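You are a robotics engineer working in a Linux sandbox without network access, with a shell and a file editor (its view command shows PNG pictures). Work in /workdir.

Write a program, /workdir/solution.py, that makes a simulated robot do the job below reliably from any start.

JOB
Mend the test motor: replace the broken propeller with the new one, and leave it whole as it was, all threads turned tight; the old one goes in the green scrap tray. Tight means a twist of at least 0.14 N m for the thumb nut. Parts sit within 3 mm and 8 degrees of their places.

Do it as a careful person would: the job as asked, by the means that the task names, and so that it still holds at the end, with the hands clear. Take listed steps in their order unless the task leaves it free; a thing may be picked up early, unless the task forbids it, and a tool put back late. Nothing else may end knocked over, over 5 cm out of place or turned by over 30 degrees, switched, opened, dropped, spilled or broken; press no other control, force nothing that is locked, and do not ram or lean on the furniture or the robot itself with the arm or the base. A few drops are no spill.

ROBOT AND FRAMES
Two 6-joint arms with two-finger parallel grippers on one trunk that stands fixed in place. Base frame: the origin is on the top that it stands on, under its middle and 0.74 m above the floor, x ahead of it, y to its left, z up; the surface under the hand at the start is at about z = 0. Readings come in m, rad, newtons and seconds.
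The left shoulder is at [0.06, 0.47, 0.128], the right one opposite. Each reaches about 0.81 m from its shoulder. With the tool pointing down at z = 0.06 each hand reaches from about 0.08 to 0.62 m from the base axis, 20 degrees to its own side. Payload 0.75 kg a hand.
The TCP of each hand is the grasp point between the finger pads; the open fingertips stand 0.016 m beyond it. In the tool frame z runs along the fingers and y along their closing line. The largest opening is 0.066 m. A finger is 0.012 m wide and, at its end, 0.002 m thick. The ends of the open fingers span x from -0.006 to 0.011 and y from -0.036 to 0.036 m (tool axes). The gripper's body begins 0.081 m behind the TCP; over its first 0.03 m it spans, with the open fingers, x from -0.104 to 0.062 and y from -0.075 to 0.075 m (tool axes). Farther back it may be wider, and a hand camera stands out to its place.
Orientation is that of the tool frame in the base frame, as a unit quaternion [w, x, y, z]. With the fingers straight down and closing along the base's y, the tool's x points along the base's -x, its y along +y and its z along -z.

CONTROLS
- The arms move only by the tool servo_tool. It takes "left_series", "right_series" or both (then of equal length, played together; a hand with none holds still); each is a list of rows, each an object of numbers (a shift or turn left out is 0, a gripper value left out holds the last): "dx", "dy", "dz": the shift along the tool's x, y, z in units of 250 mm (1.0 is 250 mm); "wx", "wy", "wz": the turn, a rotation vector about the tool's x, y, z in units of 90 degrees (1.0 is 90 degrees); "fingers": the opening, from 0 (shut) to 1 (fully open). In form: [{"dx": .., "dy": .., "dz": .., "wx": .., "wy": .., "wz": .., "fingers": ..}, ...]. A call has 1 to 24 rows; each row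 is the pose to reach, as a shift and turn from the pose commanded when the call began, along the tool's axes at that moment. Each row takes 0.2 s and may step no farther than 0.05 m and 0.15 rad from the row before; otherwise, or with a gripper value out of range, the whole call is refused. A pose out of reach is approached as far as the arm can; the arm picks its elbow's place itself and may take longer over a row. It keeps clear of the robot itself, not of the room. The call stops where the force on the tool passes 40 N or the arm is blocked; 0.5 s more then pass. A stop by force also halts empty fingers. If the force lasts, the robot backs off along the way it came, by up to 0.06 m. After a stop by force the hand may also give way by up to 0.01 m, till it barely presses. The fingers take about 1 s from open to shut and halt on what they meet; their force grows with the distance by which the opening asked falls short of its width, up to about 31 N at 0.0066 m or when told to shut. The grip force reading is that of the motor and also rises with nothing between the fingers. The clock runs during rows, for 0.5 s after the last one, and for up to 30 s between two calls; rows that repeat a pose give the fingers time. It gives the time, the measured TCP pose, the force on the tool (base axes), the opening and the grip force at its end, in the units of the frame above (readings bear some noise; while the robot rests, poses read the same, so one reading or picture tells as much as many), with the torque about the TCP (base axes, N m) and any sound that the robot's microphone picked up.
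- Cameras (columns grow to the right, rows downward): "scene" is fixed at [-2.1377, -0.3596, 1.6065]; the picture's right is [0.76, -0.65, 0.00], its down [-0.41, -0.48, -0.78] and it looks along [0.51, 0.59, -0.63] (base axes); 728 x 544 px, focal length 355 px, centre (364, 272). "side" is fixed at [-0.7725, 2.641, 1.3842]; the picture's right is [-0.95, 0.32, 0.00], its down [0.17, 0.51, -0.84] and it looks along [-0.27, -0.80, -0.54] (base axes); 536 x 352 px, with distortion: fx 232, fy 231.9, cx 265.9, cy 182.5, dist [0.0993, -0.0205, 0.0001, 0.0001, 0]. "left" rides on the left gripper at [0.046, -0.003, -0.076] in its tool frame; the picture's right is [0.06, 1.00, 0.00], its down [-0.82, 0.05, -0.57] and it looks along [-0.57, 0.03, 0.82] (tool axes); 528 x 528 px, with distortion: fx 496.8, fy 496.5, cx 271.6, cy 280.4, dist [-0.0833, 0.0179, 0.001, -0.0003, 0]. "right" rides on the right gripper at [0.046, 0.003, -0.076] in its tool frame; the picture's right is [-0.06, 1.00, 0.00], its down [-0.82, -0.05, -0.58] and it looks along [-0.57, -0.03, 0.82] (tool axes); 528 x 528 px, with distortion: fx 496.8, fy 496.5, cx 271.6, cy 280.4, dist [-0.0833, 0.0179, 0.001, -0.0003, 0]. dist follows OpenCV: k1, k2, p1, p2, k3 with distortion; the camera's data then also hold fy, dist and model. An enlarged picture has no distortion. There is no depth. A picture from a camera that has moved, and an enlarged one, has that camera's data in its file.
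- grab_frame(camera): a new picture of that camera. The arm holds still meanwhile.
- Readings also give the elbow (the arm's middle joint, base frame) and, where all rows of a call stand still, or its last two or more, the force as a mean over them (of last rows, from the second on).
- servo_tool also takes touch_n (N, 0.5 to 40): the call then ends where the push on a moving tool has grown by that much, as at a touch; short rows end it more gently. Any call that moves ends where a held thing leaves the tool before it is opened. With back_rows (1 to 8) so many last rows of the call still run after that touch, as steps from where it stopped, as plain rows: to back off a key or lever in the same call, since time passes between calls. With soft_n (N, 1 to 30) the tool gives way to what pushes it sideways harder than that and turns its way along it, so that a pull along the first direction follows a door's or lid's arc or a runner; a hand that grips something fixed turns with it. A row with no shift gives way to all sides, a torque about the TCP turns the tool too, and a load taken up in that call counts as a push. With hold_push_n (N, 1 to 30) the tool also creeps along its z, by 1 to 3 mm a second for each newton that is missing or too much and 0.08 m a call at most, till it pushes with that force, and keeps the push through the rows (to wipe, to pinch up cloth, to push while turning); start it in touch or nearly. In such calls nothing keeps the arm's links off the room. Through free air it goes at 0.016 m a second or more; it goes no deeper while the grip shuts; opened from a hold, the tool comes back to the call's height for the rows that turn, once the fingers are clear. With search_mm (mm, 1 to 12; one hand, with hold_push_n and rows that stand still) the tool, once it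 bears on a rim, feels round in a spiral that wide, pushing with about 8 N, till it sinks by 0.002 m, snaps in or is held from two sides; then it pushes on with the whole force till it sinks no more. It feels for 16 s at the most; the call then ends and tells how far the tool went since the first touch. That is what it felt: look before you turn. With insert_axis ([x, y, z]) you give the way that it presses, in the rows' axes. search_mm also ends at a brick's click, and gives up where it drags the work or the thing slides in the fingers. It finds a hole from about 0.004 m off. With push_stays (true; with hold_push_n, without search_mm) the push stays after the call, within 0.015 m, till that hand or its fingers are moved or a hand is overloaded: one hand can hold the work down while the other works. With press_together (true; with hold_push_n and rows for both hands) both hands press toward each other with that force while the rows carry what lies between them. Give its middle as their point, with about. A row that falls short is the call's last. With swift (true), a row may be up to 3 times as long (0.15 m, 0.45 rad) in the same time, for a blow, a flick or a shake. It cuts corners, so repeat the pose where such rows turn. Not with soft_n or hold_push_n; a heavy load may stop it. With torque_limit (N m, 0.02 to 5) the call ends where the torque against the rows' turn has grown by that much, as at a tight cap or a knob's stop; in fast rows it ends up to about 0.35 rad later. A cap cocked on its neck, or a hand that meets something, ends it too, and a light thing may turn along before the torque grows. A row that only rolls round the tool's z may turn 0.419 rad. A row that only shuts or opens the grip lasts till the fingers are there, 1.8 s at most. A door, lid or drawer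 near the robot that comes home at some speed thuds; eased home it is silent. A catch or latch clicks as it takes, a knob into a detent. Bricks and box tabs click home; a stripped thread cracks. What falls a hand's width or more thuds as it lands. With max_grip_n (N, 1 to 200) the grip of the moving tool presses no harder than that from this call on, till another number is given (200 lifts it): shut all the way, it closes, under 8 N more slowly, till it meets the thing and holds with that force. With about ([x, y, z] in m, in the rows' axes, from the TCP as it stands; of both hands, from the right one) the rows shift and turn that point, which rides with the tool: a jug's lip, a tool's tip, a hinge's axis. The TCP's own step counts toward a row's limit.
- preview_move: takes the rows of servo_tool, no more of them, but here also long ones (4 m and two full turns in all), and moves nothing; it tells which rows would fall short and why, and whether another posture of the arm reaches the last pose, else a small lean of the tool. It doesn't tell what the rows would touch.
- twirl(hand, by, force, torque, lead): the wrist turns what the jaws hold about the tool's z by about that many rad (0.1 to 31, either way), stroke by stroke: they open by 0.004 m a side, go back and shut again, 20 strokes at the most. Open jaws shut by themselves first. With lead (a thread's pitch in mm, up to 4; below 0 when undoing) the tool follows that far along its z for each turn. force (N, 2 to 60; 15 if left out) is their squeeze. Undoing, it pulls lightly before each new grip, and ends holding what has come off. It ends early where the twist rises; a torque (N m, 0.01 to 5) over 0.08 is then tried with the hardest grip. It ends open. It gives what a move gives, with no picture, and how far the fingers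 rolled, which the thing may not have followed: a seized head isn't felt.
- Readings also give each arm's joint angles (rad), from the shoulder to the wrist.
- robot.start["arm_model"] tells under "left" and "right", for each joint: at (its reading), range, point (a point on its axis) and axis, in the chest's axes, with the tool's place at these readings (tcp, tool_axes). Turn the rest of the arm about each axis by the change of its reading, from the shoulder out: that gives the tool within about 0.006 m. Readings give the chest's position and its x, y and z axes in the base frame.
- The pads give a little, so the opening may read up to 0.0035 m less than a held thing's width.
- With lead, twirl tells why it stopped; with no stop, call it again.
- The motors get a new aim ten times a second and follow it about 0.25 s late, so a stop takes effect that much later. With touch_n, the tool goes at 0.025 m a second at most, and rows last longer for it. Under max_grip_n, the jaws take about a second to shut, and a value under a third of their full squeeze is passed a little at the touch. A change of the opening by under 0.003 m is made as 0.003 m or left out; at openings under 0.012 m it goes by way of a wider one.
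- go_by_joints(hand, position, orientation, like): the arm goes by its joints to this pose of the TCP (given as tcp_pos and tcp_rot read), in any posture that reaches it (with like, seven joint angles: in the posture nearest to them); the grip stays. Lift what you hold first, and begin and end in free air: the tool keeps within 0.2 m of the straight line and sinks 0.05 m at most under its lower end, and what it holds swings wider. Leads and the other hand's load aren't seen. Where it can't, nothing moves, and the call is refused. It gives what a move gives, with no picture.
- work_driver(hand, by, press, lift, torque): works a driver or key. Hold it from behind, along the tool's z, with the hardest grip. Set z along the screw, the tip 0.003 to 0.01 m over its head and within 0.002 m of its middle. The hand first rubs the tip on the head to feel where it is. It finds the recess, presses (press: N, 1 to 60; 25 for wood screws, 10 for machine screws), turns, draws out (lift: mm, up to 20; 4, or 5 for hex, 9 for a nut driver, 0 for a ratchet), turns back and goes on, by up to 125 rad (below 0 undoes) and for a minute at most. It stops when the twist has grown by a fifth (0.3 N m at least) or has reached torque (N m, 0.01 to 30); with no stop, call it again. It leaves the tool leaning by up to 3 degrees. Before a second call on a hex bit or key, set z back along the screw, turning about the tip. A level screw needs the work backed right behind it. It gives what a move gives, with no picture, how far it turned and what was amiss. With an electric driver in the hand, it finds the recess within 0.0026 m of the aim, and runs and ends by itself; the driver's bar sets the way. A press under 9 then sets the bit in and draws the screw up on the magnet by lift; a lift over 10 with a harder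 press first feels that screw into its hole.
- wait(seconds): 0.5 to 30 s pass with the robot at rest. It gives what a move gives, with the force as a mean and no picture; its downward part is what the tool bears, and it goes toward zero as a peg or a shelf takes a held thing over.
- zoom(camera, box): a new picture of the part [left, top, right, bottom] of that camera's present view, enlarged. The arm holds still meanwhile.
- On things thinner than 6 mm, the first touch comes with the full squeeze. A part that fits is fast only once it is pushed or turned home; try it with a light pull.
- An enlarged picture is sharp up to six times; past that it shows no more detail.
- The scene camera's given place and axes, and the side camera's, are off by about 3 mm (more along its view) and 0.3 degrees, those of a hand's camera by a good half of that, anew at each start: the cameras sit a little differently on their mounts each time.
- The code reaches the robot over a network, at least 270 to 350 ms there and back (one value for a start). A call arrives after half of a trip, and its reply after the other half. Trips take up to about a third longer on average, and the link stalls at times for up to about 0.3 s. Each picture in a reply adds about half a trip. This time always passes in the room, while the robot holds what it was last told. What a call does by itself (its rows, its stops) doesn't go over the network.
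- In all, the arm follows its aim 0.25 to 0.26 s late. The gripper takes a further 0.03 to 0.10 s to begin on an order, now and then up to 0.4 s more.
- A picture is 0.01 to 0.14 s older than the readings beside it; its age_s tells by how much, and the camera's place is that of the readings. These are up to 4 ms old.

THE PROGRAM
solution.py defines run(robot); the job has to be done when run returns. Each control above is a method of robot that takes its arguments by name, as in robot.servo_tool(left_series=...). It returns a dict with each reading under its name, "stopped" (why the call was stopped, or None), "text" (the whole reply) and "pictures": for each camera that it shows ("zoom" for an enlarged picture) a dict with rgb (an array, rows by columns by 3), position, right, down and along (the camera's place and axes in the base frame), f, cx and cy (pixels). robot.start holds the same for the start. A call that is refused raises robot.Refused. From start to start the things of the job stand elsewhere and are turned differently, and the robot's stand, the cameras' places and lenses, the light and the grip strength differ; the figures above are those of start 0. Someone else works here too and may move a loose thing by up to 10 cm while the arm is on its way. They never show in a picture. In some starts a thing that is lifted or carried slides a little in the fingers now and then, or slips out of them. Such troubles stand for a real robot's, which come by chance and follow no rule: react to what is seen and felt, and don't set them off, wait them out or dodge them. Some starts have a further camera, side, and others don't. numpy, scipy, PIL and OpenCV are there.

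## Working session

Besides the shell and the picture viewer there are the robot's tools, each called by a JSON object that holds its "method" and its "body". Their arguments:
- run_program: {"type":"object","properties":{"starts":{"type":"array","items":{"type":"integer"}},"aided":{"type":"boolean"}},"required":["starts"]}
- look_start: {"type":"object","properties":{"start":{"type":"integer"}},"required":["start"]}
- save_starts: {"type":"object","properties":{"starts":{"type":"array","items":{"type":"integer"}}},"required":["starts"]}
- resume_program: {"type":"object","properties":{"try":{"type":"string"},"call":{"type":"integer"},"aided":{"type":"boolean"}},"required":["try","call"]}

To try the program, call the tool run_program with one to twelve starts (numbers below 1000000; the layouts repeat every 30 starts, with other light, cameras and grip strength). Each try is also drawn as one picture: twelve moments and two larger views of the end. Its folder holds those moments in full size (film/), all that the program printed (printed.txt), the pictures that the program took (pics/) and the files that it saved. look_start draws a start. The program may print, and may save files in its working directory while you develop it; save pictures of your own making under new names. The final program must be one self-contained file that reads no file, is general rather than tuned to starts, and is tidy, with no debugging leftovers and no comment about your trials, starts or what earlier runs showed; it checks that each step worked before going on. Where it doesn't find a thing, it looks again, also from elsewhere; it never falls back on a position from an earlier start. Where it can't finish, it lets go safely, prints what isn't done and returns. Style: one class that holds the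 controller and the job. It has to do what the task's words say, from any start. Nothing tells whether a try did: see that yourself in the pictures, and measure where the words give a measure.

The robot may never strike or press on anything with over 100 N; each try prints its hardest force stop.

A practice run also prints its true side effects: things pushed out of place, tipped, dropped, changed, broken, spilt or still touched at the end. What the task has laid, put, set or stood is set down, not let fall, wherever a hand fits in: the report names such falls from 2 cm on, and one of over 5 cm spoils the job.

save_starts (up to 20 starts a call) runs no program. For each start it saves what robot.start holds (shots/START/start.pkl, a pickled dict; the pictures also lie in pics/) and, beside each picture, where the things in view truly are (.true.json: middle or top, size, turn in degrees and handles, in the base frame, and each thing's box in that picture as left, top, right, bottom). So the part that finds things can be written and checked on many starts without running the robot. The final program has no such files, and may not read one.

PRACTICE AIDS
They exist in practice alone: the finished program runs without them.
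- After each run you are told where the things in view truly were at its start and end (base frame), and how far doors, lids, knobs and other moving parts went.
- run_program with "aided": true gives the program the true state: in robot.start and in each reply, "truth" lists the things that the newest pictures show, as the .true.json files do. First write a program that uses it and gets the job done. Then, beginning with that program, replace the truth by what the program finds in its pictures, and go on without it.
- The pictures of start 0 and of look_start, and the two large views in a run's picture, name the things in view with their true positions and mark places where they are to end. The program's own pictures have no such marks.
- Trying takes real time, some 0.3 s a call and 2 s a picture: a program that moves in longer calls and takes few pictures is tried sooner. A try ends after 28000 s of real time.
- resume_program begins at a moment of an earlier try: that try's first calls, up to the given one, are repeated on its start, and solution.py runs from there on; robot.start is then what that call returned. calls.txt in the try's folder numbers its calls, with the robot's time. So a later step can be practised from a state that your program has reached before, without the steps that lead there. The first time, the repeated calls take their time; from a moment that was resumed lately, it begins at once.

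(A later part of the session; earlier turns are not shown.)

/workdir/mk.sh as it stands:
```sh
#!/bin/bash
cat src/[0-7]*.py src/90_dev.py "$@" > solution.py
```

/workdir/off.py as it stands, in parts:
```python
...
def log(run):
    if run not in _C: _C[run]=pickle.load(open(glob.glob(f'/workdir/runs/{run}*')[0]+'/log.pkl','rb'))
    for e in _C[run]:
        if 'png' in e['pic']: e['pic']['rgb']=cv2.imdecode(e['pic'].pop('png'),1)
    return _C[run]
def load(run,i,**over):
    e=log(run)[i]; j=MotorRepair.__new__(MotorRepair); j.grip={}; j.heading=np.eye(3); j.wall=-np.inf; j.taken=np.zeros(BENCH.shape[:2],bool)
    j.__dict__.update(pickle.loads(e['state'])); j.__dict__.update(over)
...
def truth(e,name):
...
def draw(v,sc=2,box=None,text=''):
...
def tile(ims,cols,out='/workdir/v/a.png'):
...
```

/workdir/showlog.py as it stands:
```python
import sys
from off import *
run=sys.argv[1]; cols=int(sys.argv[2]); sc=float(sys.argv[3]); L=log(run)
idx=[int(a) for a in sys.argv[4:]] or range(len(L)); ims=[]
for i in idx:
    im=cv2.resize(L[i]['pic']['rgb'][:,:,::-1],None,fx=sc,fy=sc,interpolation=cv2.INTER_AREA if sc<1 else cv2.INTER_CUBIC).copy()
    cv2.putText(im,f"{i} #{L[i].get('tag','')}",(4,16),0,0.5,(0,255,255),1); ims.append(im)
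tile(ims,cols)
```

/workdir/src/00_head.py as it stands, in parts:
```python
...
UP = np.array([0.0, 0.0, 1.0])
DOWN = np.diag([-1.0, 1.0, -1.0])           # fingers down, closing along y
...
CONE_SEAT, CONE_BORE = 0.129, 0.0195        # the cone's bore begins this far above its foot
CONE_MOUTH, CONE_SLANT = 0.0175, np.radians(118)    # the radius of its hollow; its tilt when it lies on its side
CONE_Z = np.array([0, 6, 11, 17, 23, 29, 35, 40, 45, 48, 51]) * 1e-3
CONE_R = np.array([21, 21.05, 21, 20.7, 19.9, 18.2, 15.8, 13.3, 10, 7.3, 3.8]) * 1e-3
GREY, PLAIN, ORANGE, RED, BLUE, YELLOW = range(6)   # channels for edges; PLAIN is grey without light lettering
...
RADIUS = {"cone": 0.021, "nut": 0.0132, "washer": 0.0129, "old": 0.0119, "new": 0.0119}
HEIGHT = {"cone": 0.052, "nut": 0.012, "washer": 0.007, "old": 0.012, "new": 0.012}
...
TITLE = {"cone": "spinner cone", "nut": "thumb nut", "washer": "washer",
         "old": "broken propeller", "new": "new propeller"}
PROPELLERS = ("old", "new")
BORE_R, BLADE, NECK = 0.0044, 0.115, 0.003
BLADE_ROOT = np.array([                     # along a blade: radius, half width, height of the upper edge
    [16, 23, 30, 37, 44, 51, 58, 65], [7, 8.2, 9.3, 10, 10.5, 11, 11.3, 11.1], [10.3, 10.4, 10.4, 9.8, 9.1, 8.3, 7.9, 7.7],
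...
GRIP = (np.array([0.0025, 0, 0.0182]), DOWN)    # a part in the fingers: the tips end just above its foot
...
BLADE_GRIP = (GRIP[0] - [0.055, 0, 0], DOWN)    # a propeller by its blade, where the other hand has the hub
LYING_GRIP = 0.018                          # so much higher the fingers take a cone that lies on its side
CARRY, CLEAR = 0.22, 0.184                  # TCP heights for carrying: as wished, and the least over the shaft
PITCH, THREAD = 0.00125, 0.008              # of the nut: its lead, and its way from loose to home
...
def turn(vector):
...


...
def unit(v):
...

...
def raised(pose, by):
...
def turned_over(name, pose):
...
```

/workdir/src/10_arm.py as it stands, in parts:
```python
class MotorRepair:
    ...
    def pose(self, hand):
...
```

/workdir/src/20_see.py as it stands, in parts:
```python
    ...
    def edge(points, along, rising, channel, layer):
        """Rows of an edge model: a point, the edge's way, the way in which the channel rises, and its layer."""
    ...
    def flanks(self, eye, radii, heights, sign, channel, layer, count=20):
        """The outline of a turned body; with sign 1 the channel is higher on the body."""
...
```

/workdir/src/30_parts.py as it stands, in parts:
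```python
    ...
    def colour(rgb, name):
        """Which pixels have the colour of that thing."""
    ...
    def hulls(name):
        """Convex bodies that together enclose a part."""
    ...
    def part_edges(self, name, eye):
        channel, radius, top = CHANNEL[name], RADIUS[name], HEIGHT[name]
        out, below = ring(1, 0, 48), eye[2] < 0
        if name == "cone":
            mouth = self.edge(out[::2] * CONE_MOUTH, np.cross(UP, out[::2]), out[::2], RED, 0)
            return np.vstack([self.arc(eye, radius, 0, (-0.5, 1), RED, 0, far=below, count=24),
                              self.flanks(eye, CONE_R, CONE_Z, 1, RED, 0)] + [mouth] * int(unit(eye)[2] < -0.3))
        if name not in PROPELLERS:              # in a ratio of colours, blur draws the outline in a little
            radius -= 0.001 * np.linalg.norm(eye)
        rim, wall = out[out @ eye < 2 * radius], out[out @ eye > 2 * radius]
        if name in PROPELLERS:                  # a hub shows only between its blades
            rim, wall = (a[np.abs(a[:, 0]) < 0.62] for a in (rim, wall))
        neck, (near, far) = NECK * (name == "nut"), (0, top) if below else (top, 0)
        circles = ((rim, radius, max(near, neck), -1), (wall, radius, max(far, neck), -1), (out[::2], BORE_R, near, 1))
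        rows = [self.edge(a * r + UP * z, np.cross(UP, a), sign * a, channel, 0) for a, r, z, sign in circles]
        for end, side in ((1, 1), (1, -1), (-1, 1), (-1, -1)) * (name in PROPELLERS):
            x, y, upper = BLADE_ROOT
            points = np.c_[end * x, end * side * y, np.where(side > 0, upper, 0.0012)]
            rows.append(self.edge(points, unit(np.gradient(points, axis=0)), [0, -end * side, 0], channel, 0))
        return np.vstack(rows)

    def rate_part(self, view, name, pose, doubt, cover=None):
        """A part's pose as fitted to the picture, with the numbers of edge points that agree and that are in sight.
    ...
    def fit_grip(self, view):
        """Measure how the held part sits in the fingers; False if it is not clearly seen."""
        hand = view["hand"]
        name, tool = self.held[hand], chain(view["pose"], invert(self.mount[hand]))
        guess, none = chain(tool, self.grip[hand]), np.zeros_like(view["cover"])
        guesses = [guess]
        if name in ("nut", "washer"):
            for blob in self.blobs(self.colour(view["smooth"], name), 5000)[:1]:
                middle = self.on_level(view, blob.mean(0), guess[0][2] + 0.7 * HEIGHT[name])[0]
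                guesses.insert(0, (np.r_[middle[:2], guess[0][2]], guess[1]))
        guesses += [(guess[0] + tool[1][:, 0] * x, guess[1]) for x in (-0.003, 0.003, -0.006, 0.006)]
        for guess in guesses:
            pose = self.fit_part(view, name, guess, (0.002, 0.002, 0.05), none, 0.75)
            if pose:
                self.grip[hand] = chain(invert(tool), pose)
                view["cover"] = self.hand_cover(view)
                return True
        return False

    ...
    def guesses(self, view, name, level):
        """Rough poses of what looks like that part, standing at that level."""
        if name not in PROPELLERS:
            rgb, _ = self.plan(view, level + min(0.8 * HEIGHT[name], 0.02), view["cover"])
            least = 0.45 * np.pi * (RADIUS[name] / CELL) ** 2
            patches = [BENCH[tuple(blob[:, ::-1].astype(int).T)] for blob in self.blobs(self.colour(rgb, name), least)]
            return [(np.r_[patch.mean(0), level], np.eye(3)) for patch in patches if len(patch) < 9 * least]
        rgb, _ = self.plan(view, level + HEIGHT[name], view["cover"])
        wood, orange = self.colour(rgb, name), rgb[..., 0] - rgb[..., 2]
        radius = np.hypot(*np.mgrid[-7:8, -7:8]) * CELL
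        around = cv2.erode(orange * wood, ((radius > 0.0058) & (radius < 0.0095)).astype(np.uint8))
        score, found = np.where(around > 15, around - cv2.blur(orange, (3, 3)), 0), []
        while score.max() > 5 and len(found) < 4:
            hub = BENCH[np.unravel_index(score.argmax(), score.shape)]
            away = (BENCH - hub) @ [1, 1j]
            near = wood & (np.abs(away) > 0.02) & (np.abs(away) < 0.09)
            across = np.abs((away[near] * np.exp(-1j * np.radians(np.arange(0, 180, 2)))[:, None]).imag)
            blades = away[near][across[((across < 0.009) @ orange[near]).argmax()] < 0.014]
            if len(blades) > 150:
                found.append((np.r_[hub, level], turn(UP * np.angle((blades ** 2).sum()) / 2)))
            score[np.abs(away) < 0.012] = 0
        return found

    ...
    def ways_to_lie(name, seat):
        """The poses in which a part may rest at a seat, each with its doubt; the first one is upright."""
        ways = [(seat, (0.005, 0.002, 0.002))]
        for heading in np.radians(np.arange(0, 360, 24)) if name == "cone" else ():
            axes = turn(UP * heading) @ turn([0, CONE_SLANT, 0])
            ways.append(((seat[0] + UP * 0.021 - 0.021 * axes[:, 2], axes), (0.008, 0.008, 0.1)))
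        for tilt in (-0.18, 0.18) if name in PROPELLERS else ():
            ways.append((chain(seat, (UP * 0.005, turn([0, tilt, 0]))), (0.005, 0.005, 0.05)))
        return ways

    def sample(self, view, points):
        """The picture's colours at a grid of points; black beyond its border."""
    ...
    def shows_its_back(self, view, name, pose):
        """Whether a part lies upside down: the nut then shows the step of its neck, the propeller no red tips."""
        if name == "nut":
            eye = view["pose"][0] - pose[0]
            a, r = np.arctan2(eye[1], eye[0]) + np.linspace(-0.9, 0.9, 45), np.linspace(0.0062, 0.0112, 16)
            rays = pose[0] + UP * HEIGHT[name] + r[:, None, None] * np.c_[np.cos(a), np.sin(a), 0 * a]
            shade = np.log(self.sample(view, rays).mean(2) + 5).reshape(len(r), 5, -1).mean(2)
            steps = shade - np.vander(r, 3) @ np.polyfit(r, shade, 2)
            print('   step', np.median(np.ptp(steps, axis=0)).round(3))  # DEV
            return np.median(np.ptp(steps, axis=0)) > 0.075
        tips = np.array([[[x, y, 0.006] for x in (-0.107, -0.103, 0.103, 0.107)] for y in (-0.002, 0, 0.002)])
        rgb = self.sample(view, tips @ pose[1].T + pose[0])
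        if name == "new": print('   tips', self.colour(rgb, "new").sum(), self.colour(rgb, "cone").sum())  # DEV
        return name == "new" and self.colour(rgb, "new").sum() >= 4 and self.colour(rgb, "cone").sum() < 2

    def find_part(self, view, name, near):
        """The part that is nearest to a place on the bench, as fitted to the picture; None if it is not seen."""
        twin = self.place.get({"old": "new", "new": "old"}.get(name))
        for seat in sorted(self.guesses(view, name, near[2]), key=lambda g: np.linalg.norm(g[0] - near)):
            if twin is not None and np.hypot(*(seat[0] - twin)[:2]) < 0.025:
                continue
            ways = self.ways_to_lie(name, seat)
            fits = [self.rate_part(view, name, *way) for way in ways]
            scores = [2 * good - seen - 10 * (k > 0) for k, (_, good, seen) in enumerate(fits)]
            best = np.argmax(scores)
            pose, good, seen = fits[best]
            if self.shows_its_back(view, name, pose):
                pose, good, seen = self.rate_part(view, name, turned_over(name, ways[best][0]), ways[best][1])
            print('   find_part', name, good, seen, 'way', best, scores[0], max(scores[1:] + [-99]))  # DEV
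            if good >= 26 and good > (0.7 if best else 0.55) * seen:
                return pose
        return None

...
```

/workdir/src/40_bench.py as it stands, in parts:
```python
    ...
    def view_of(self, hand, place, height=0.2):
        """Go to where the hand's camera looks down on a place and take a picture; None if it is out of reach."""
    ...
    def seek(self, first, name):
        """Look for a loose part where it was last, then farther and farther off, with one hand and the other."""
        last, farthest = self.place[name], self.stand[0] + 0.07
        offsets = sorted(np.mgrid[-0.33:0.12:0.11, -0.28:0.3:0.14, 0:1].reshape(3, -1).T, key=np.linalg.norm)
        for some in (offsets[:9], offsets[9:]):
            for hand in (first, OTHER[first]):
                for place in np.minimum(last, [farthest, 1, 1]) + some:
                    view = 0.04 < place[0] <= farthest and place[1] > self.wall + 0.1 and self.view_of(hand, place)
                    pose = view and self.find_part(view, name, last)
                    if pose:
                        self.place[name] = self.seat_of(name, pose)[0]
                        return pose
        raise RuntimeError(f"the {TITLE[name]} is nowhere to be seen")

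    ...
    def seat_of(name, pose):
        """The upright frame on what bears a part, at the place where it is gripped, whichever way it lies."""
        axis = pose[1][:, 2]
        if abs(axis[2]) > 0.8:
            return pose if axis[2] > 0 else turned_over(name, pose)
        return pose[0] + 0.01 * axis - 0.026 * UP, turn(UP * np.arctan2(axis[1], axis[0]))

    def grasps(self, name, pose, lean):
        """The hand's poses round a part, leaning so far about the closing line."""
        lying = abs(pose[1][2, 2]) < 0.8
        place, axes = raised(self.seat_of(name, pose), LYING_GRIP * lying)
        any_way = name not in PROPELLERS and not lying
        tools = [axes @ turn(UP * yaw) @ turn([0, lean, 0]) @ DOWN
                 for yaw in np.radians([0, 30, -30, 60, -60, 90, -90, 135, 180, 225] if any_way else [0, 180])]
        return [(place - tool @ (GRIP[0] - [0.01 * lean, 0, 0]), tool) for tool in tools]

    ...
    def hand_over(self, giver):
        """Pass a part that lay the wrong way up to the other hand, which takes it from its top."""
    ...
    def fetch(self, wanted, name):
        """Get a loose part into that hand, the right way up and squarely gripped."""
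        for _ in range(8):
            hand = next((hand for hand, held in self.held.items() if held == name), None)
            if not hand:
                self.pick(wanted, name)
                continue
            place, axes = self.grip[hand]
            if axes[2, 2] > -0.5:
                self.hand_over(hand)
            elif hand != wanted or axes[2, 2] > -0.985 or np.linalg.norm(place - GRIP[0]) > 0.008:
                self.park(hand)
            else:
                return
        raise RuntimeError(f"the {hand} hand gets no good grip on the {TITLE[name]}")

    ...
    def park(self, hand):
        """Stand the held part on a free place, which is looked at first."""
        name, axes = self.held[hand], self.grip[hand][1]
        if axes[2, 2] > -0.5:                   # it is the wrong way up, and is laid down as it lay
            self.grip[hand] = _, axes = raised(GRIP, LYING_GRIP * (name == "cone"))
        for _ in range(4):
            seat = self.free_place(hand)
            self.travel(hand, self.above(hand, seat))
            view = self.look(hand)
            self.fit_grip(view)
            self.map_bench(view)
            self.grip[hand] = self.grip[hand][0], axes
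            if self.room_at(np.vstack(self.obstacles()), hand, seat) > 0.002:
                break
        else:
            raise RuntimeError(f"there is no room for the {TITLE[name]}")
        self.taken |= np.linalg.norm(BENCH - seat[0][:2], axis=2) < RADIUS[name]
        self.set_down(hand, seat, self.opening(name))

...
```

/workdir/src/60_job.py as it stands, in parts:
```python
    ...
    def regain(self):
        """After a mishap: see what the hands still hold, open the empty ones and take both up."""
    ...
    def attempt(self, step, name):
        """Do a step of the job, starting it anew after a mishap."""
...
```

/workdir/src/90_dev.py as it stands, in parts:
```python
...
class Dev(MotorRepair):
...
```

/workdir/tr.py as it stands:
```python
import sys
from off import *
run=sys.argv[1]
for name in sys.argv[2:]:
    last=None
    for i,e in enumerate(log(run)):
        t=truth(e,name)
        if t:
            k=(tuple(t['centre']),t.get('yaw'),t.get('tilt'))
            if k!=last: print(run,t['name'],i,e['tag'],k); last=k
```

View /workdir/v/a.png

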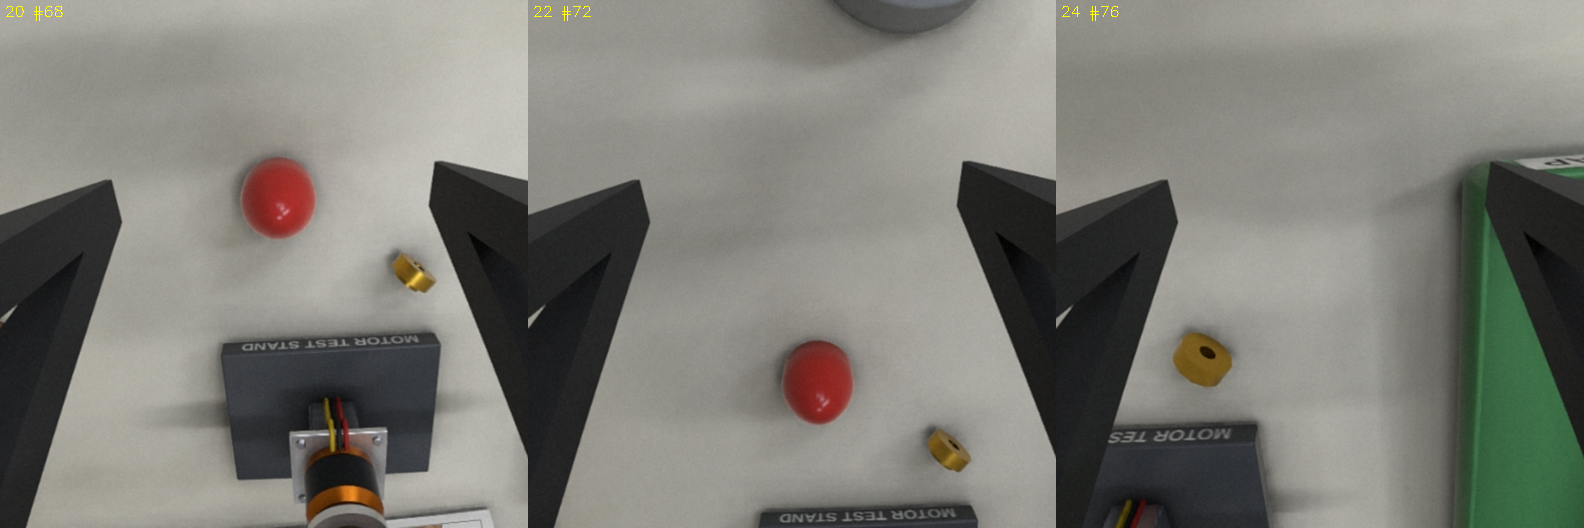

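```bash
cd /workdir; cat > /tmp/ed.py <<'EOF'
import sys; sys.path.insert(0,'/workdir'); from sub import sub
sub('00_head.py','''LYING_GRIP = 0.018                          # so much higher the fingers take a cone that lies on its side
''','')
sub('00_head.py','''CONE_MOUTH, CONE_SLANT = 0.0175, np.radians(118)    # the radius of its hollow; its tilt when it lies on its side
''','''CONE_MOUTH = 0.0175                         # the radius of its hollow
''')
sub('00_head.py','''PROPELLERS = ("old", "new")
BORE_R, BLADE, NECK = 0.0044, 0.115, 0.003
''','''PROPELLERS, RINGS = ("old", "new"), ("nut", "washer")
# A part on its side: its tilt, and the point to grip it at, along its axis and over the bench.
LYING = {"cone": (2.06, 0.01, 0.026), "nut": (np.pi / 2, 0.0075, 0.0132), "washer": (np.pi / 2, 0.0035, 0.0129)}
BORE_R, BLADE, NECK, NECK_R = 0.0044, 0.115, 0.003, 0.0085
''')
sub('30_parts.py','''        circles = ((rim, radius, max(near, neck), -1), (wall, radius, max(far, neck), -1), (out[::2], BORE_R, near, 1))
        rows = [self.edge(a * r + UP * z, np.cross(UP, a), sign * a, channel, 0) for a, r, z, sign in circles]
''','''        inward, steep = UP * (0.3 if below else -0.3), abs(unit(eye - UP * top / 2)[2])
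        circles = [(rim, radius, max(near, neck), inward - rim), (wall, radius, max(far, neck), -inward - wall)]
        circles += [(out[::2], BORE_R, near, out[::2])] * int(steep > 0.3)
        if neck and steep < 0.45:               # from the side, the nut's neck stands out of its outline
            a, r, z, rising = circles.pop(0 if below else 1)
            beside = np.abs(a @ unit(np.cross(UP, eye))) * r > NECK_R
            circles += [(a[beside], r, z, rising[beside]), (a[::2], NECK_R, 0, rising[::2])]
        rows = [self.edge(a * r + UP * z, np.cross(UP, a), rising, channel, 0) for a, r, z, rising in circles]
        if steep < 0.45:
            rows.append(self.flanks(eye, [radius] * 2, [neck, top], 1, channel, 0, count=5))
''')
sub('30_parts.py','''if name in ("nut", "washer"):''','''if name in RINGS:''')
sub('30_parts.py','''least = 0.45 * np.pi''','''least = 0.25 * np.pi''')
sub('30_parts.py','''len(patch) < 9 * least''','''len(patch) < 16 * least''')
sub('30_parts.py','''        for heading in np.radians(np.arange(0, 360, 24)) if name == "cone" else ():
            axes = turn(UP * heading) @ turn([0, CONE_SLANT, 0])
            ways.append(((seat[0] + UP * 0.021 - 0.021 * axes[:, 2], axes), (0.008, 0.008, 0.1)))
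''','''        for heading in np.radians(np.arange(0, 360, 24)) if name in LYING else ():
            axes = turn(UP * heading) @ turn([0, LYING[name][0], 0])
            foot = seat[0] + UP * RADIUS[name] - 0.42 * HEIGHT[name] * axes[:, 2]
            ways.append(((foot, axes), (0.008, 0.008, 0.1)))
''')
sub('30_parts.py','''            if self.shows_its_back(view, name, pose):''','''            if pose[1][2, 2] > 0.8 and self.shows_its_back(view, name, pose):''')
sub('40_bench.py','''        if abs(axis[2]) > 0.8:
            return pose if axis[2] > 0 else turned_over(name, pose)
        return pose[0] + 0.01 * axis - 0.026 * UP, turn(UP * np.arctan2(axis[1], axis[0]))
''','''        if abs(axis[2]) > 0.8 or name not in LYING:
            return pose if axis[2] > 0 else turned_over(name, pose)
        return pose[0] + LYING[name][1] * axis - LYING[name][2] * UP, turn(UP * np.arctan2(axis[1], axis[0]))
''')
sub('40_bench.py','''        lying = abs(pose[1][2, 2]) < 0.8
        place, axes = raised(self.seat_of(name, pose), LYING_GRIP * lying)
''','''        lying = abs(pose[1][2, 2]) <= 0.8 and name in LYING
        place, axes = raised(self.seat_of(name, pose), LYING[name][2] - 0.008 if lying else 0)
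''')
sub('40_bench.py','''            if axes[2, 2] > -0.5:
                self.hand_over(hand)
''','''            if axes[2, 2] > (0.6 if name in RINGS else -0.5):
                self.hand_over(hand)
''')
sub('40_bench.py','''        name, axes = self.held[hand], self.grip[hand][1]
        if axes[2, 2] > -0.5:                   # it is the wrong way up, and is laid down as it lay
            self.grip[hand] = _, axes = raised(GRIP, LYING_GRIP * (name == "cone"))
''','''        name, (place, axes) = self.held[hand], self.grip[hand]
        if axes[2, 2] > -0.75:      # the hand cannot lean far enough: a ring is left to tip flat, all else lies as it lay
            points = np.vstack(self.hulls(name)) @ axes.T + place
            axes = turn([0, -0.58 * np.sign(axes[0, 2]) * (name in RINGS and axes[2, 2] < 0.6), 0]) @ DOWN
            middle, up = points.mean(0), axes[:, 2]
            self.grip[hand] = middle - up * ((middle - points) @ up).max(), axes
''')
sub('40_bench.py','''                    view = 0.04 < place[0] <= farthest and place[1] > self.wall + 0.1 and self.view_of(hand, place)
''','''                    try:
                        view = 0.04 < place[0] <= farthest and place[1] > self.wall + 0.1 and self.view_of(hand, place)
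                    except RuntimeError:        # the robot itself is in the way of this view
                        self.regain()
                        continue
''')
EOF
python3 /tmp/ed.py; cat x18.py; cat > x22.py <<'EOF'
import sys,time,io,contextlib
from off import *
run,name=sys.argv[1:3]; ims=[]
for i,e in enumerate(log(run)):
    t=truth(e,TITLE[name])
    if not t or t['centre'][2]>0.05 or t['tilt']<30: continue
    j,v,e=load(run,i); b=io.StringIO()
    with contextlib.redirect_stdout(b): p=j.find_part(v,name,np.r_[t['centre'][:2],0])
    print(i,t['centre'],t['yaw'],t['tilt'],'|',p and ((p[0]+p[1][:,2]*HEIGHT[name]/2)*1000, np.degrees(np.arctan2(p[1][1,2],p[1][0,2])).round(),np.degrees(np.arccos(p[1][2,2])).round()), ' '.join(b.getvalue().split()))
    if p: j.rate_part(v,name,p,(0.002,0.002,0.02)); ims.append(draw(v,4,110,str(i)))
tile(ims[:18],6)
EOF
python3 x22.py 038_start17 nut
```

```text
from off import *
import io,contextlib,sys,off
rows=[]
for run in sys.argv[1:]:
    L=log(run)
    for i,e in enumerate(L):
        if not e['truth']: continue
        j=None
        for name in ('cone','nut','washer','old','new'):
            t=truth(e,TITLE[name])
            if not t or t['centre'][2]>0.05: continue
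            if j is None: j,v,e=load(run,i)
            if j.stand is None or name in j.held.values(): continue
            c=np.array(t['centre']); lev=0.024 if name=='new' and c[2]>0.028 else 0
            px=j.project(v,v['pose'],c)
            if (px<30).any() or (px>498).any() or v['cover'][int(px[1]),int(px[0])] or np.linalg.norm(v['pose'][0]-c)>0.36: continue
            j.place.pop('new',None); j.place.pop('old',None)
            with contextlib.redirect_stdout(io.StringIO()) as f: p=j.find_part(v,name,np.r_[c[:2],lev])
            txt=f.getvalue().replace('find_part','').replace('\n','|').replace('   ',' ')
            if p is None and t['tilt']==0: continue
            if name=='nut' and not t['tilt']: rows.append(('step',-float(txt.split('step')[-1].split('|')[0])))
            if p is None: print(run,i,name,t['tilt'],'NONE',px.round(),txt); continue
            tilt=np.degrees(np.arccos(np.clip(p[1][2,2],-1,1))); d=(p[0]+p[1][:,2]*HEIGHT[name]/2-c)*1000
            bad=abs(tilt-t['tilt'])>5 and not (name in('washer','old') and abs(180-tilt-t['tilt'])<5)
            if bad or t['tilt'] or np.linalg.norm(d)>25: print(run,i,name,t['tilt'],'BAD'*int(bad),round(tilt),d.round(),txt)
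            else:
                w=f.getvalue().split('way')[1].split(); rows.append((name,int(w[1])-int(w[2])))
    off._C.clear()
for name in ('cone','step','old','new'): print(name,np.sort([r[1] for r in rows if r[0]==name])[:8],sum(r[0]==name for r in rows))
20 [0.291, 0.011, 0.013] -131.0 90 | (array([287.9 ,  25.21,  -2.65]), np.float64(136.0), np.float64(101.0)) find_part nut 55 58 way 6 -38 42
21 [0.291, 0.011, 0.013] -131.0 90 | (array([283.04,  22.74,   2.46]), np.float64(140.0), np.float64(93.0)) find_part nut 56 59 way 6 -52 43
22 [0.291, 0.011, 0.013] -131.0 90 | (array([287.59,  27.41,   0.07]), np.float64(142.0), np.float64(89.0)) find_part nut 59 59 way 8 -48 49
24 [0.291, 0.011, 0.013] -131.0 90 | (array([284.83,  24.44,   9.24]), np.float64(-39.0), np.float64(90.0)) find_part nut 52 72 way 12 -2 22
26 [0.291, 0.011, 0.013] -131.0 90 | (array([286.11,  21.14,   5.58]), np.float64(-37.0), np.float64(91.0)) find_part nut 30 39 way 15 -31 11
29 [0.291, 0.011, 0.013] -131.0 90 | (array([287.8 ,  24.64,  -2.73]), np.float64(135.0), np.float64(100.0)) find_part nut 56 58 way 6 -30 44
30 [0.291, 0.011, 0.013] -131.0 90 | (array([283.51,  22.61,   0.9 ]), np.float64(140.0), np.float64(92.0)) find_part nut 57 59 way 7 -54 45
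31 [0.291, 0.011, 0.013] -131.0 90 | (array([289.51,  26.24,  -0.84]), np.float64(128.0), np.float64(110.0)) find_part nut 44 60 way 6 -46 18
33 [0.291, 0.011, 0.013] -131.0 90 | None find_part nut 50 72 way 14 -6 18 find_part nut 19 40 way 4 -40 -12
35 [0.291, 0.011, 0.013] -131.0 90 | None find_part nut 37 56 way 7 -2 8
37 [0.291, 0.011, 0.013] -131.0 90 | (array([285.79,  23.79,   5.29]), np.float64(-39.0), np.float64(90.0)) find_part nut 45 62 way 14 -11 18
38 [0.291, 0.011, 0.013] -131.0 90 | (array([296.13,  15.91,  -0.86]), np.float64(-44.0), np.float64(91.0)) find_part nut 60 84 way 13 4 26
39 [0.291, 0.011, 0.013] -131.0 90 | (array([283.39,  23.33,   1.53]), np.float64(138.0), np.float64(97.0)) find_part nut 57 60 way 7 -20 44
40 [0.291, 0.011, 0.013] -131.0 90 | (array([282.48,  19.85,   2.26]), np.float64(137.0), np.float64(99.0)) find_part nut 58 58 way 8 -30 48
41 [0.291, 0.011, 0.013] -131.0 90 | (array([284.07,  27.5 ,   3.22]), np.float64(141.0), np.float64(89.0)) find_part nut 59 59 way 7 -34 49
42 [0.291, 0.011, 0.013] -131.0 90 | (array([284.68,  21.14,   6.36]), np.float64(-40.0), np.float64(89.0)) find_part nut 53 72 way 12 10 24
43 [0.291, 0.011, 0.013] -131.0 90 | (array([283.26,  13.22,   5.07]), np.float64(141.0), np.float64(90.0)) find_part nut 60 82 way 6 -36 28
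44 [0.291, 0.011, 0.013] -131.0 90 | (array([283.99,  24.29,   4.47]), np.float64(-40.0), np.float64(90.0)) find_part nut 55 72 way 13 -6 28
45 [0.291, 0.011, 0.013] -131.0 90 | None 
46 [0.291, 0.011, 0.013] -131.0 90 | None 
47 [0.291, 0.011, 0.013] -131.0 90 | None 
52 [0.291, 0.011, 0.013] -131.0 90 | (array([287.48,  24.82,  -3.04]), np.float64(136.0), np.float64(100.0)) find_part nut 56 58 way 7 -34 44
53 [0.291, 0.011, 0.013] -131.0 90 | (array([282.93,  22.91,  -0.12]), np.float64(140.0), np.float64(92.0)) find_part nut 57 59 way 6 -40 45
54 [0.291, 0.011, 0.013] -131.0 90 | (array([286.68,  26.57,   1.3 ]), np.float64(141.0), np.float64(90.0)) find_part nut 59 59 way 7 -40 49
56 [0.291, 0.011, 0.013] -131.0 90 | (array([284.95,  23.49,   8.7 ]), np.float64(-38.0), np.float64(90.0)) find_part nut 53 72 way 1 -4 24
58 [0.291, 0.011, 0.013] -131.0 90 | None find_part nut 30 46 way 2 -18 4
60 [0.291, 0.011, 0.013] -131.0 90 | None find_part nut 38 62 way 6 -5 4
61 [0.291, 0.011, 0.013] -131.0 90 | (array([282.55,  22.9 ,   3.54]), np.float64(135.0), np.float64(100.0)) find_part nut 57 58 way 5 -34 46
62 [0.291, 0.011, 0.013] -131.0 90 | (array([282.75,  20.28,   2.04]), np.float64(138.0), np.float64(96.0)) find_part nut 57 58 way 8 -23 46
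63 [0.291, 0.011, 0.013] -131.0 90 | (array([283.23,  27.01,   4.15]), np.float64(141.0), np.float64(90.0)) find_part nut 59 59 way 7 -40 49
64 [0.291, 0.011, 0.013] -131.0 90 | (array([287.75,  19.72,   1.76]), np.float64(-38.0), np.float64(91.0)) find_part nut 61 72 way 1 6 40
65 [0.291, 0.011, 0.013] -131.0 90 | (array([283.17,  13.72,   6.34]), np.float64(141.0), np.float64(90.0)) find_part nut 59 83 way 9 -40 25
66 [0.291, 0.011, 0.013] -131.0 90 | (array([283.34,  24.35,   5.44]), np.float64(-40.0), np.float64(89.0)) find_part nut 51 72 way 13 -12 20
67 [0.291, 0.011, 0.013] -131.0 90 | None 
68 [0.291, 0.011, 0.013] -131.0 90 | None 
69 [0.291, 0.011, 0.013] -131.0 90 | None 
74 [0.291, 0.011, 0.013] -131.0 90 | (array([287.21,  24.59,  -1.67]), np.float64(136.0), np.float64(101.0)) find_part nut 55 58 way 6 -32 42
75 [0.291, 0.011, 0.013] -131.0 90 | (array([282.65,  22.48,   1.  ]), np.float64(140.0), np.float64(92.0)) find_part nut 56 59 way 6 -52 43
76 [0.291, 0.011, 0.013] -131.0 90 | (array([287.04,  26.11,   1.71]), np.float64(141.0), np.float64(89.0)) find_part nut 59 59 way 7 -48 49
78 [0.291, 0.011, 0.013] -131.0 90 | None find_part nut 50 72 way 1 -10 18
80 [0.291, 0.011, 0.013] -131.0 90 | None find_part nut 29 42 way 15 -34 6
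```

View /workdir/v/a.png

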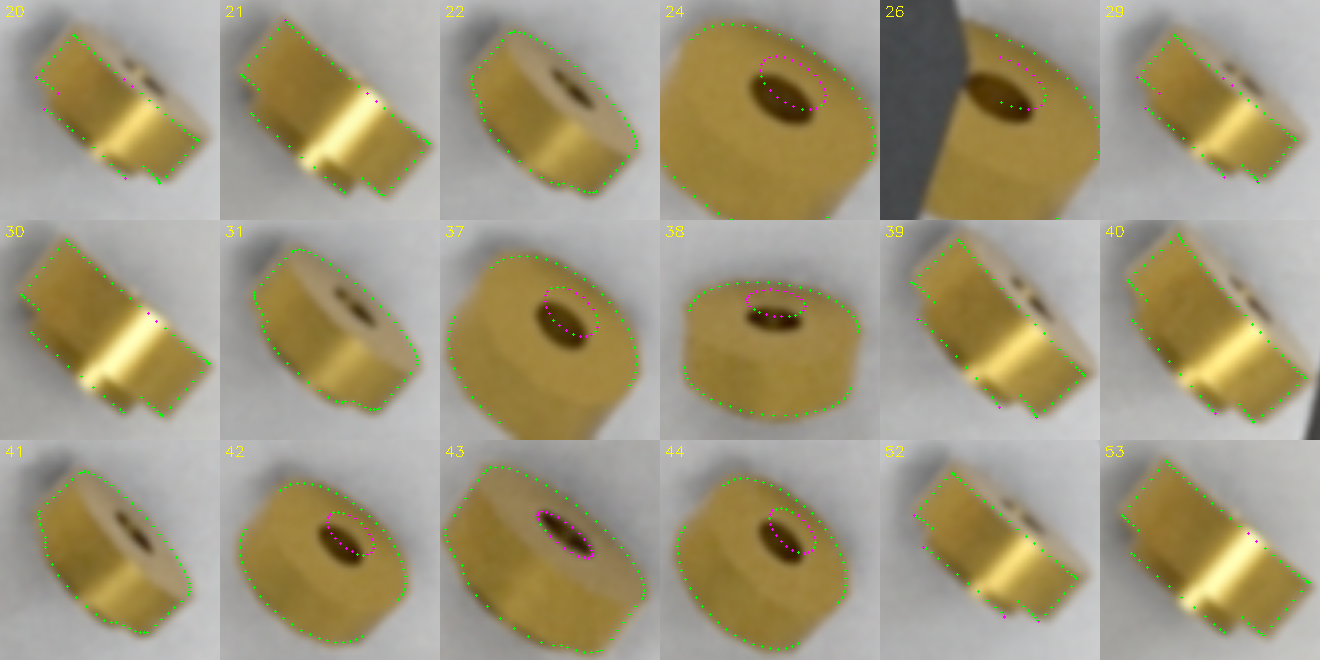

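```bash
cd /workdir; cat > /tmp/ed.py <<'EOF'
import sys; sys.path.insert(0,'/workdir'); from sub import sub
sub('30_parts.py','''        circles += [(out[::2], BORE_R, near, out[::2])] * int(steep > 0.3)
''','')
sub('30_parts.py','''        if steep < 0.45:
            rows.append(self.flanks(eye, [radius] * 2, [neck, top], 1, channel, 0, count=5))
''','''        if steep > 0.3:                         # at a slant, the bore shows its dark wall instead of what lies behind
            a = out[::2]
            rows.append(self.edge(a * BORE_R + UP * near, np.cross(UP, a), a, channel if steep > 0.7 else GREY, 0))
        if steep < 0.45:
            rows.append(self.flanks(eye, [radius] * 2, [neck, top], 1, channel, 0, count=5))
''')
EOF
python3 /tmp/ed.py; python3 x22.py 038_start17 nut | cut -c1-3,34-200 | sed -e 's/np.float64//g' -e 's/array//' | head -24; time python3 x18.py 038_start6 038_start15 033_start0 033_start2 033_start3 2>&1 | cut -c1-150 | tail -40
```

```text
20 0 | (([287.9 ,  25.21,  -2.65]), (136.0), (101.0)) find_part nut 55 58 way 6 -38 42
21 0 | (([283.04,  22.74,   2.46]), (140.0), (93.0)) find_part nut 56 59 way 6 -52 43
22 0 | (([291.81,  26.75,  -3.46]), (130.0), (107.0)) find_part nut 51 59 way 7 -48 33
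24 0 | (([286.58,  22.87,  10.14]), (141.0), (91.0)) find_part nut 72 72 way 5 -2 62
26 0 | (([283.78,  21.76,  13.18]), (141.0), (92.0)) find_part nut 38 38 way 6 -31 28
29 0 | (([287.8 ,  24.64,  -2.73]), (135.0), (100.0)) find_part nut 56 58 way 6 -30 44
30 0 | (([283.51,  22.61,   0.9 ]), (140.0), (92.0)) find_part nut 57 59 way 7 -54 45
31 0 | (([287.67,  26.51,   0.72]), (141.0), (90.0)) find_part nut 59 59 way 8 -46 49
33 0 | (([286.8 ,  22.43,   9.29]), (141.0), (91.0)) find_part nut 72 72 way 5 -6 62
35 0 | (([286.55,  20.85,   9.78]), (141.0), (91.0)) find_part nut 58 58 way 6 -2 48
37 0 | (([287.05,  22.27,   6.67]), (141.0), (91.0)) find_part nut 63 63 way 5 -11 53
38 0 | (([297.54,  14.57,   1.13]), (136.0), (91.0)) find_part nut 81 83 way 5 4 69
39 0 | (([283.39,  23.33,   1.53]), (138.0), (97.0)) find_part nut 57 60 way 7 -20 44
40 0 | (([282.52,  19.86,   2.19]), (137.0), (99.0)) find_part nut 58 58 way 8 -30 48
41 0 | (([284.07,  27.5 ,   3.22]), (141.0), (89.0)) find_part nut 59 59 way 7 -34 49
42 0 | (([286.78,  19.3 ,   6.71]), (140.0), (92.0)) find_part nut 72 72 way 5 10 62
43 0 | (([282.78,  13.74,   6.84]), (141.0), (91.0)) find_part nut 82 82 way 6 -36 72
44 0 | (([285.69,  22.59,   5.37]), (141.0), (91.0)) find_part nut 72 72 way 6 -6 62
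45 0 | None 
46 0 | None 
47 0 | None 
52 0 | (([287.48,  24.82,  -3.04]), (136.0), (100.0)) find_part nut 56 58 way 7 -34 44
53 0 | (([282.93,  22.91,  -0.12]), (140.0), (92.0)) find_part nut 57 59 way 6 -40 45
54 0 | (([286.68,  26.57,   1.3 ]), (141.0), (90.0)) find_part nut 59 59 way 7 -40 49
Traceback (most recent call last):
  File "/workdir/x18.py", line 21, in <module>
    if name=='nut' and not t['tilt']: rows.append(('step',-float(txt.split('step')[-1].split('|')[0])))
                                                           ~~~~~^^^^^^^^^^^^^^^^^^^^^^^^^^^^^^^^^^^^^
ValueError: could not convert string to float: '  nut 61 72 way 1 18 40'
real	0m5.098s
user	0m5.146s
sys	0m0.255s
```

```bash
cd /workdir; cat > /tmp/ed.py <<'EOF'
import sys; sys.path.insert(0,'/workdir'); from sub import sub
sub('30_parts.py','''            scores = [2 * good - seen - 10 * (k > 0) for k, (_, good, seen) in enumerate(fits)]
''','''            scores = [2 * good - seen - 10 * (k > 0) - 100 * (abs(pose[1][2, 2] - ways[k][0][1][2, 2]) > 0.35)
                      for k, (pose, good, seen) in enumerate(fits)]
''')
EOF
python3 /tmp/ed.py; sed -i "s/if name=='nut' and not t\['tilt'\]: /if name=='nut' and not t['tilt'] and 'step' in txt: /; s/for name in ('cone','step','old','new')/for name in ('cone','step','nut','washer','old','new')/" x18.py; time python3 x18.py 038_start6 038_start15 033_start0 033_start2 033_start3 2>&1 | cut -c1-150 | tail -40
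```

```text
033_start2 9 cone 118  119 [-3.  3. -0.]   cone 88 88 way 1 -22 78|
033_start2 24 nut 0 BAD 79 [ 2. -0.  4.]   nut 27 36 way 9 -28 8|
033_start2 31 old 90 BAD 1 [ -60. -134.   13.]   old 67 73 way 1 31 51|
033_start2 32 old 90 NONE [280. 184.] 
033_start2 36 old 179  0 [ 3. -4. -5.]   old 70 78 way 0 62 52|
033_start2 36 new 15 BAD 180 [25. 78. -4.]  tips 6 0|  new 72 78 way 0 62 52|
033_start2 37 old 179 BAD 14 [-24. -79.  -1.]   old 76 78 way 2 20 64|
033_start2 37 new 15 BAD 165 [-2.  3. -0.]  tips 6 0|  new 72 78 way 2 20 64|
cone [27 37 38 42 43 50 51 52] 26
step [-0.03 -0.03 -0.02 -0.02 -0.02 -0.02 -0.01 -0.01] 16
nut [10 14 16 29 36 40 48 56] 16
washer [ 80  94  98 100 106 106 108 110] 15
old [ 6  8  8 10 10 10 12 12] 8
new [-2  0  2  4  4  4  5  6] 44
real	0m30.559s
user	0m30.515s
sys	0m0.936s
```

```bash
cd /workdir; python3 showlog.py 033_start2 3 0.9 24 31 37; python3 tr.py 033_start2 'broken' 'new prop' | tail -14
```

```text
033_start2 broken propeller 0 3 ((0.39, -0.033, 0.119), -90.0, 0)
033_start2 broken propeller 14 40 ((0.39, -0.034, 0.119), -90.0, 0)
033_start2 broken propeller 31 107 ((0.31, -0.05, 0.018), -84.0, 90)
033_start2 broken propeller 36 124 ((0.299, -0.043, 0.013), -73.0, 179)
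033_start2 new propeller 0 3 ((0.251, -0.186, 0.03), -16.0, 0)
033_start2 new propeller 36 124 ((0.277, -0.125, 0.013), 3.0, 15)
```

View /workdir/v/a.png

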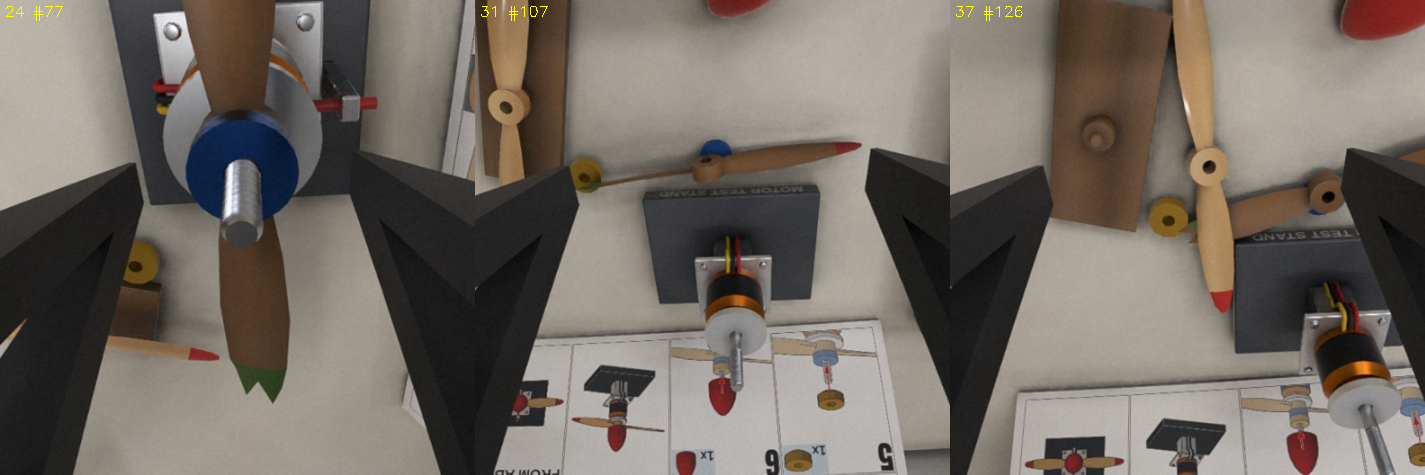

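```bash
cd /workdir; cat > /tmp/ed.py <<'EOF'
import sys; sys.path.insert(0,'/workdir'); from sub import sub
sub('30_parts.py','''        tips = np.array([[[x, y, 0.006] for x in (-0.107, -0.103, 0.103, 0.107)] for y in (-0.002, 0, 0.002)])
        rgb = self.sample(view, tips @ pose[1].T + pose[0])
        if name == "new": print('   tips', self.colour(rgb, "new").sum(), self.colour(rgb, "cone").sum())  # DEV
        return name == "new" and self.colour(rgb, "new").sum() >= 4 and self.colour(rgb, "cone").sum() < 2
''','''        blades = np.array([[[x, y, 0.006] for x in np.arange(-0.135, 0.136, 0.002)] for y in (-0.002, 0, 0.002)])
        rgb, out = self.sample(view, blades @ pose[1].T + pose[0]), np.abs(blades[..., 0])
        bare, red = self.colour(rgb, "new")[np.abs(out - 0.105) < 0.003], self.colour(rgb, "cone")[out > 0.08]
        if name == "new": print('   tips', bare.sum(), red.sum())  # DEV
        return name == "new" and bare.sum() >= 6 and red.sum() < 3
''')
sub('30_parts.py','''            if good >= 26 and good > (0.7 if best else 0.55) * seen:''','''            if good >= (max(36, 0.7 * seen) if best else max(26, 0.55 * seen)):''')
EOF
python3 /tmp/ed.py; python3 x18.py 033_start2 033_start1 033_start4 033_start5 2>&1 | cut -c1-150 | grep -v "^[a-z]" | tail -30; cat > res.py <<'EOF'
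def experiment(robot):
    j = Dev.load(robot, '/workdir/runs/038_start17/log.pkl', 19); j.ncall = 66
    j.attempt(j.strip, 'nut')
    j.view_of('right', j.place['nut']); print('RESULT', [(t['centre'], t['tilt']) for t in j.log[-1]['truth'] if 'nut' in t['name']])
EOF
./mk.sh res.py; sed -n 64,68p runs/038_start17/calls.txt | cut -c1-100
```

```text
033_start1 18 cone 118 NONE [287. 261.] 
033_start1 19 cone 118 NONE [288. 261.] 
033_start1 20 cone 118 NONE [288. 259.] 
033_start1 22 cone 118  118 [ 5. -4. -2.]   cone 64 64 way 8 -18 54|
033_start1 23 cone 118  117 [ 2. -5. -1.]   cone 59 59 way 7 -34 49|
033_start1 24 cone 118 NONE [219. 249.]   cone 41 88 way 9 -32 -16|
033_start1 25 cone 118 NONE [219. 268.]   cone 37 88 way 8 -34 -24|
033_start1 27 cone 118  118 [ 5. -5. -4.]   cone 64 64 way 7 -12 54|
033_start1 28 cone 118  118 [ 2. -4. -2.]   cone 64 64 way 7 -32 54|
033_start1 29 cone 118 NONE [222. 266.]   cone 42 88 way 8 -36 -14|
033_start1 30 cone 118 NONE [217. 283.]   cone 43 88 way 8 -32 -12|
033_start1 32 cone 118 BAD 126 [ 3. -7. -7.]   cone 40 42 way 8 -23 28|
033_start1 37 cone 118 BAD 134 [ 3. -2. -3.]   cone 64 64 way 7 -20 54|
033_start1 37 new 180  180 [ 3. -3. -2.]  tips 9 0|  new 68 78 way 0 58 50|
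033_start4 8 cone 118  118 [ 1.  1. -2.]   cone 64 64 way 1 -10 54|
033_start4 20 nut 180  180 [ 4. -3. -8.]  step 0.13|  nut 45 72 way 0 32 -11|
033_start4 21 nut 180  180 [ 4.  1. -2.]  step 0.163|  nut 48 72 way 0 26 -62|
033_start4 25 nut 180  180 [ 4. -3. -9.]  step 0.105|  nut 55 72 way 0 38 -18|
033_start4 25 washer 180  0 [ 4. -1. -5.]   washer 62 72 way 0 52 -42|
033_start4 26 nut 180  180 [ 4.  1. -3.]  step 0.174|  nut 44 72 way 0 22 -54|
033_start4 26 washer 180  0 [ 4.  1. -3.]   washer 56 72 way 0 40 -72|
033_start4 30 nut 180  180 [ 4. -3. -8.]  step 0.17|  nut 61 72 way 0 34 -28|
033_start4 30 washer 180  0 [ 4. -1. -5.]   washer 63 72 way 0 54 -38|
033_start4 30 old 169  12 [10. -4. -3.]   old 71 74 way 1 34 58|
033_start4 31 nut 180  180 [ 4. -2. -7.]  step 0.129|  nut 48 72 way 0 50 -24|
033_start4 31 washer 180  0 [ 5. -2. -7.]   washer 65 72 way 0 58 -60|
033_start4 31 old 169  11 [10. -3. -3.]   old 76 78 way 1 48 64|
033_start4 35 nut 180  180 [ 4. -3. -9.]  step 0.076|  nut 60 72 way 0 42 -10|
033_start4 35 washer 180  0 [ 4. -1. -4.]   washer 62 72 way 0 52 -38|
033_start4 35 old 169  11 [10. -4. -3.]   old 70 73 way 1 31 57|
64 146.1 s servo_tool
65 148.6 s servo_tool
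66 149.0 s grab_frame
67 152.6 s servo_tool
68 153.0 s grab_frame
```

{"method": "resume_program", "body": {"try": "038_start17", "call": 66, "aided": true}}

```text
start 17: the program ran to its end; ended at 263 s after 45 calls; force stops 0; side effects: none; picture: runs/039_start17/film.png
truly, at the start (base frame, m): drive plate middle [0.39, -0.04, 0.111], turned -90.0 degrees; new propeller middle [0.373, -0.297, 0.03], turned -9.0 degrees; spinner cone middle [0.39, -0.04, 0.154], turned -90.0 degrees; broken propeller middle [0.39, -0.033, 0.119], turned -90.0 degrees; scrap top [0.35, 0.19, 0.004], turned -90.0 degrees; green scrap tray middle [0.35, 0.19, 0.018], turned -90.0 degrees; motor test stand middle [0.39, -0.04, 0.079], turned -90.0 degrees; peg block middle [0.373, -0.297, 0.016], turned -9.0 degrees; leaflet middle [0.614, -0.123, 0.133], turned -87.0 degrees; receiver pack middle [0.32, 0.36, 0.015], turned -86.0 degrees; radio receiver middle [0.44, 0.36, 0.01], turned -93.0 degrees
truly, at the end (base frame, m): drive plate middle [0.391, -0.041, 0.111], turned -92.0 degrees; new propeller middle [0.373, -0.297, 0.03], turned -9.0 degrees; prop washer middle [0.391, -0.041, 0.129], turned -92.0 degrees; thumb nut middle [0.291, 0.011, 0.013], turned -131.0 degrees; spinner cone middle [0.239, -0.064, 0.026], turned -90.0 degrees; broken propeller middle [0.392, -0.035, 0.119], turned -92.0 degrees; scrap top [0.35, 0.19, 0.004], turned -90.0 degrees; motor test stand middle [0.391, -0.041, 0.079], turned -92.0 degrees; peg block middle [0.373, -0.297, 0.016], turned -9.0 degrees; green scrap tray middle [0.35, 0.19, 0.018], turned -90.0 degrees; leaflet middle [0.614, -0.123, 0.133], turned -87.0 degrees; receiver pack middle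 [0.32, 0.36, 0.015], turned -86.0 degrees; radio receiver middle [0.44, 0.36, 0.01], turned -93.0 degrees
Trouble: the left hand cannot reach [0.24 0.05 0.22].
Trouble: the left hand cannot reach [0.24 0.05 0.22].
Trouble: the left hand cannot reach [0.24 0.05 0.22].
Trouble: the left hand cannot reach [0.24 0.05 0.22].
Trouble: the left hand cannot reach [0.24 0.05 0.22].
!attempt:1514 RuntimeError: the left hand cannot reach [0.24 0.05 0.22]
```

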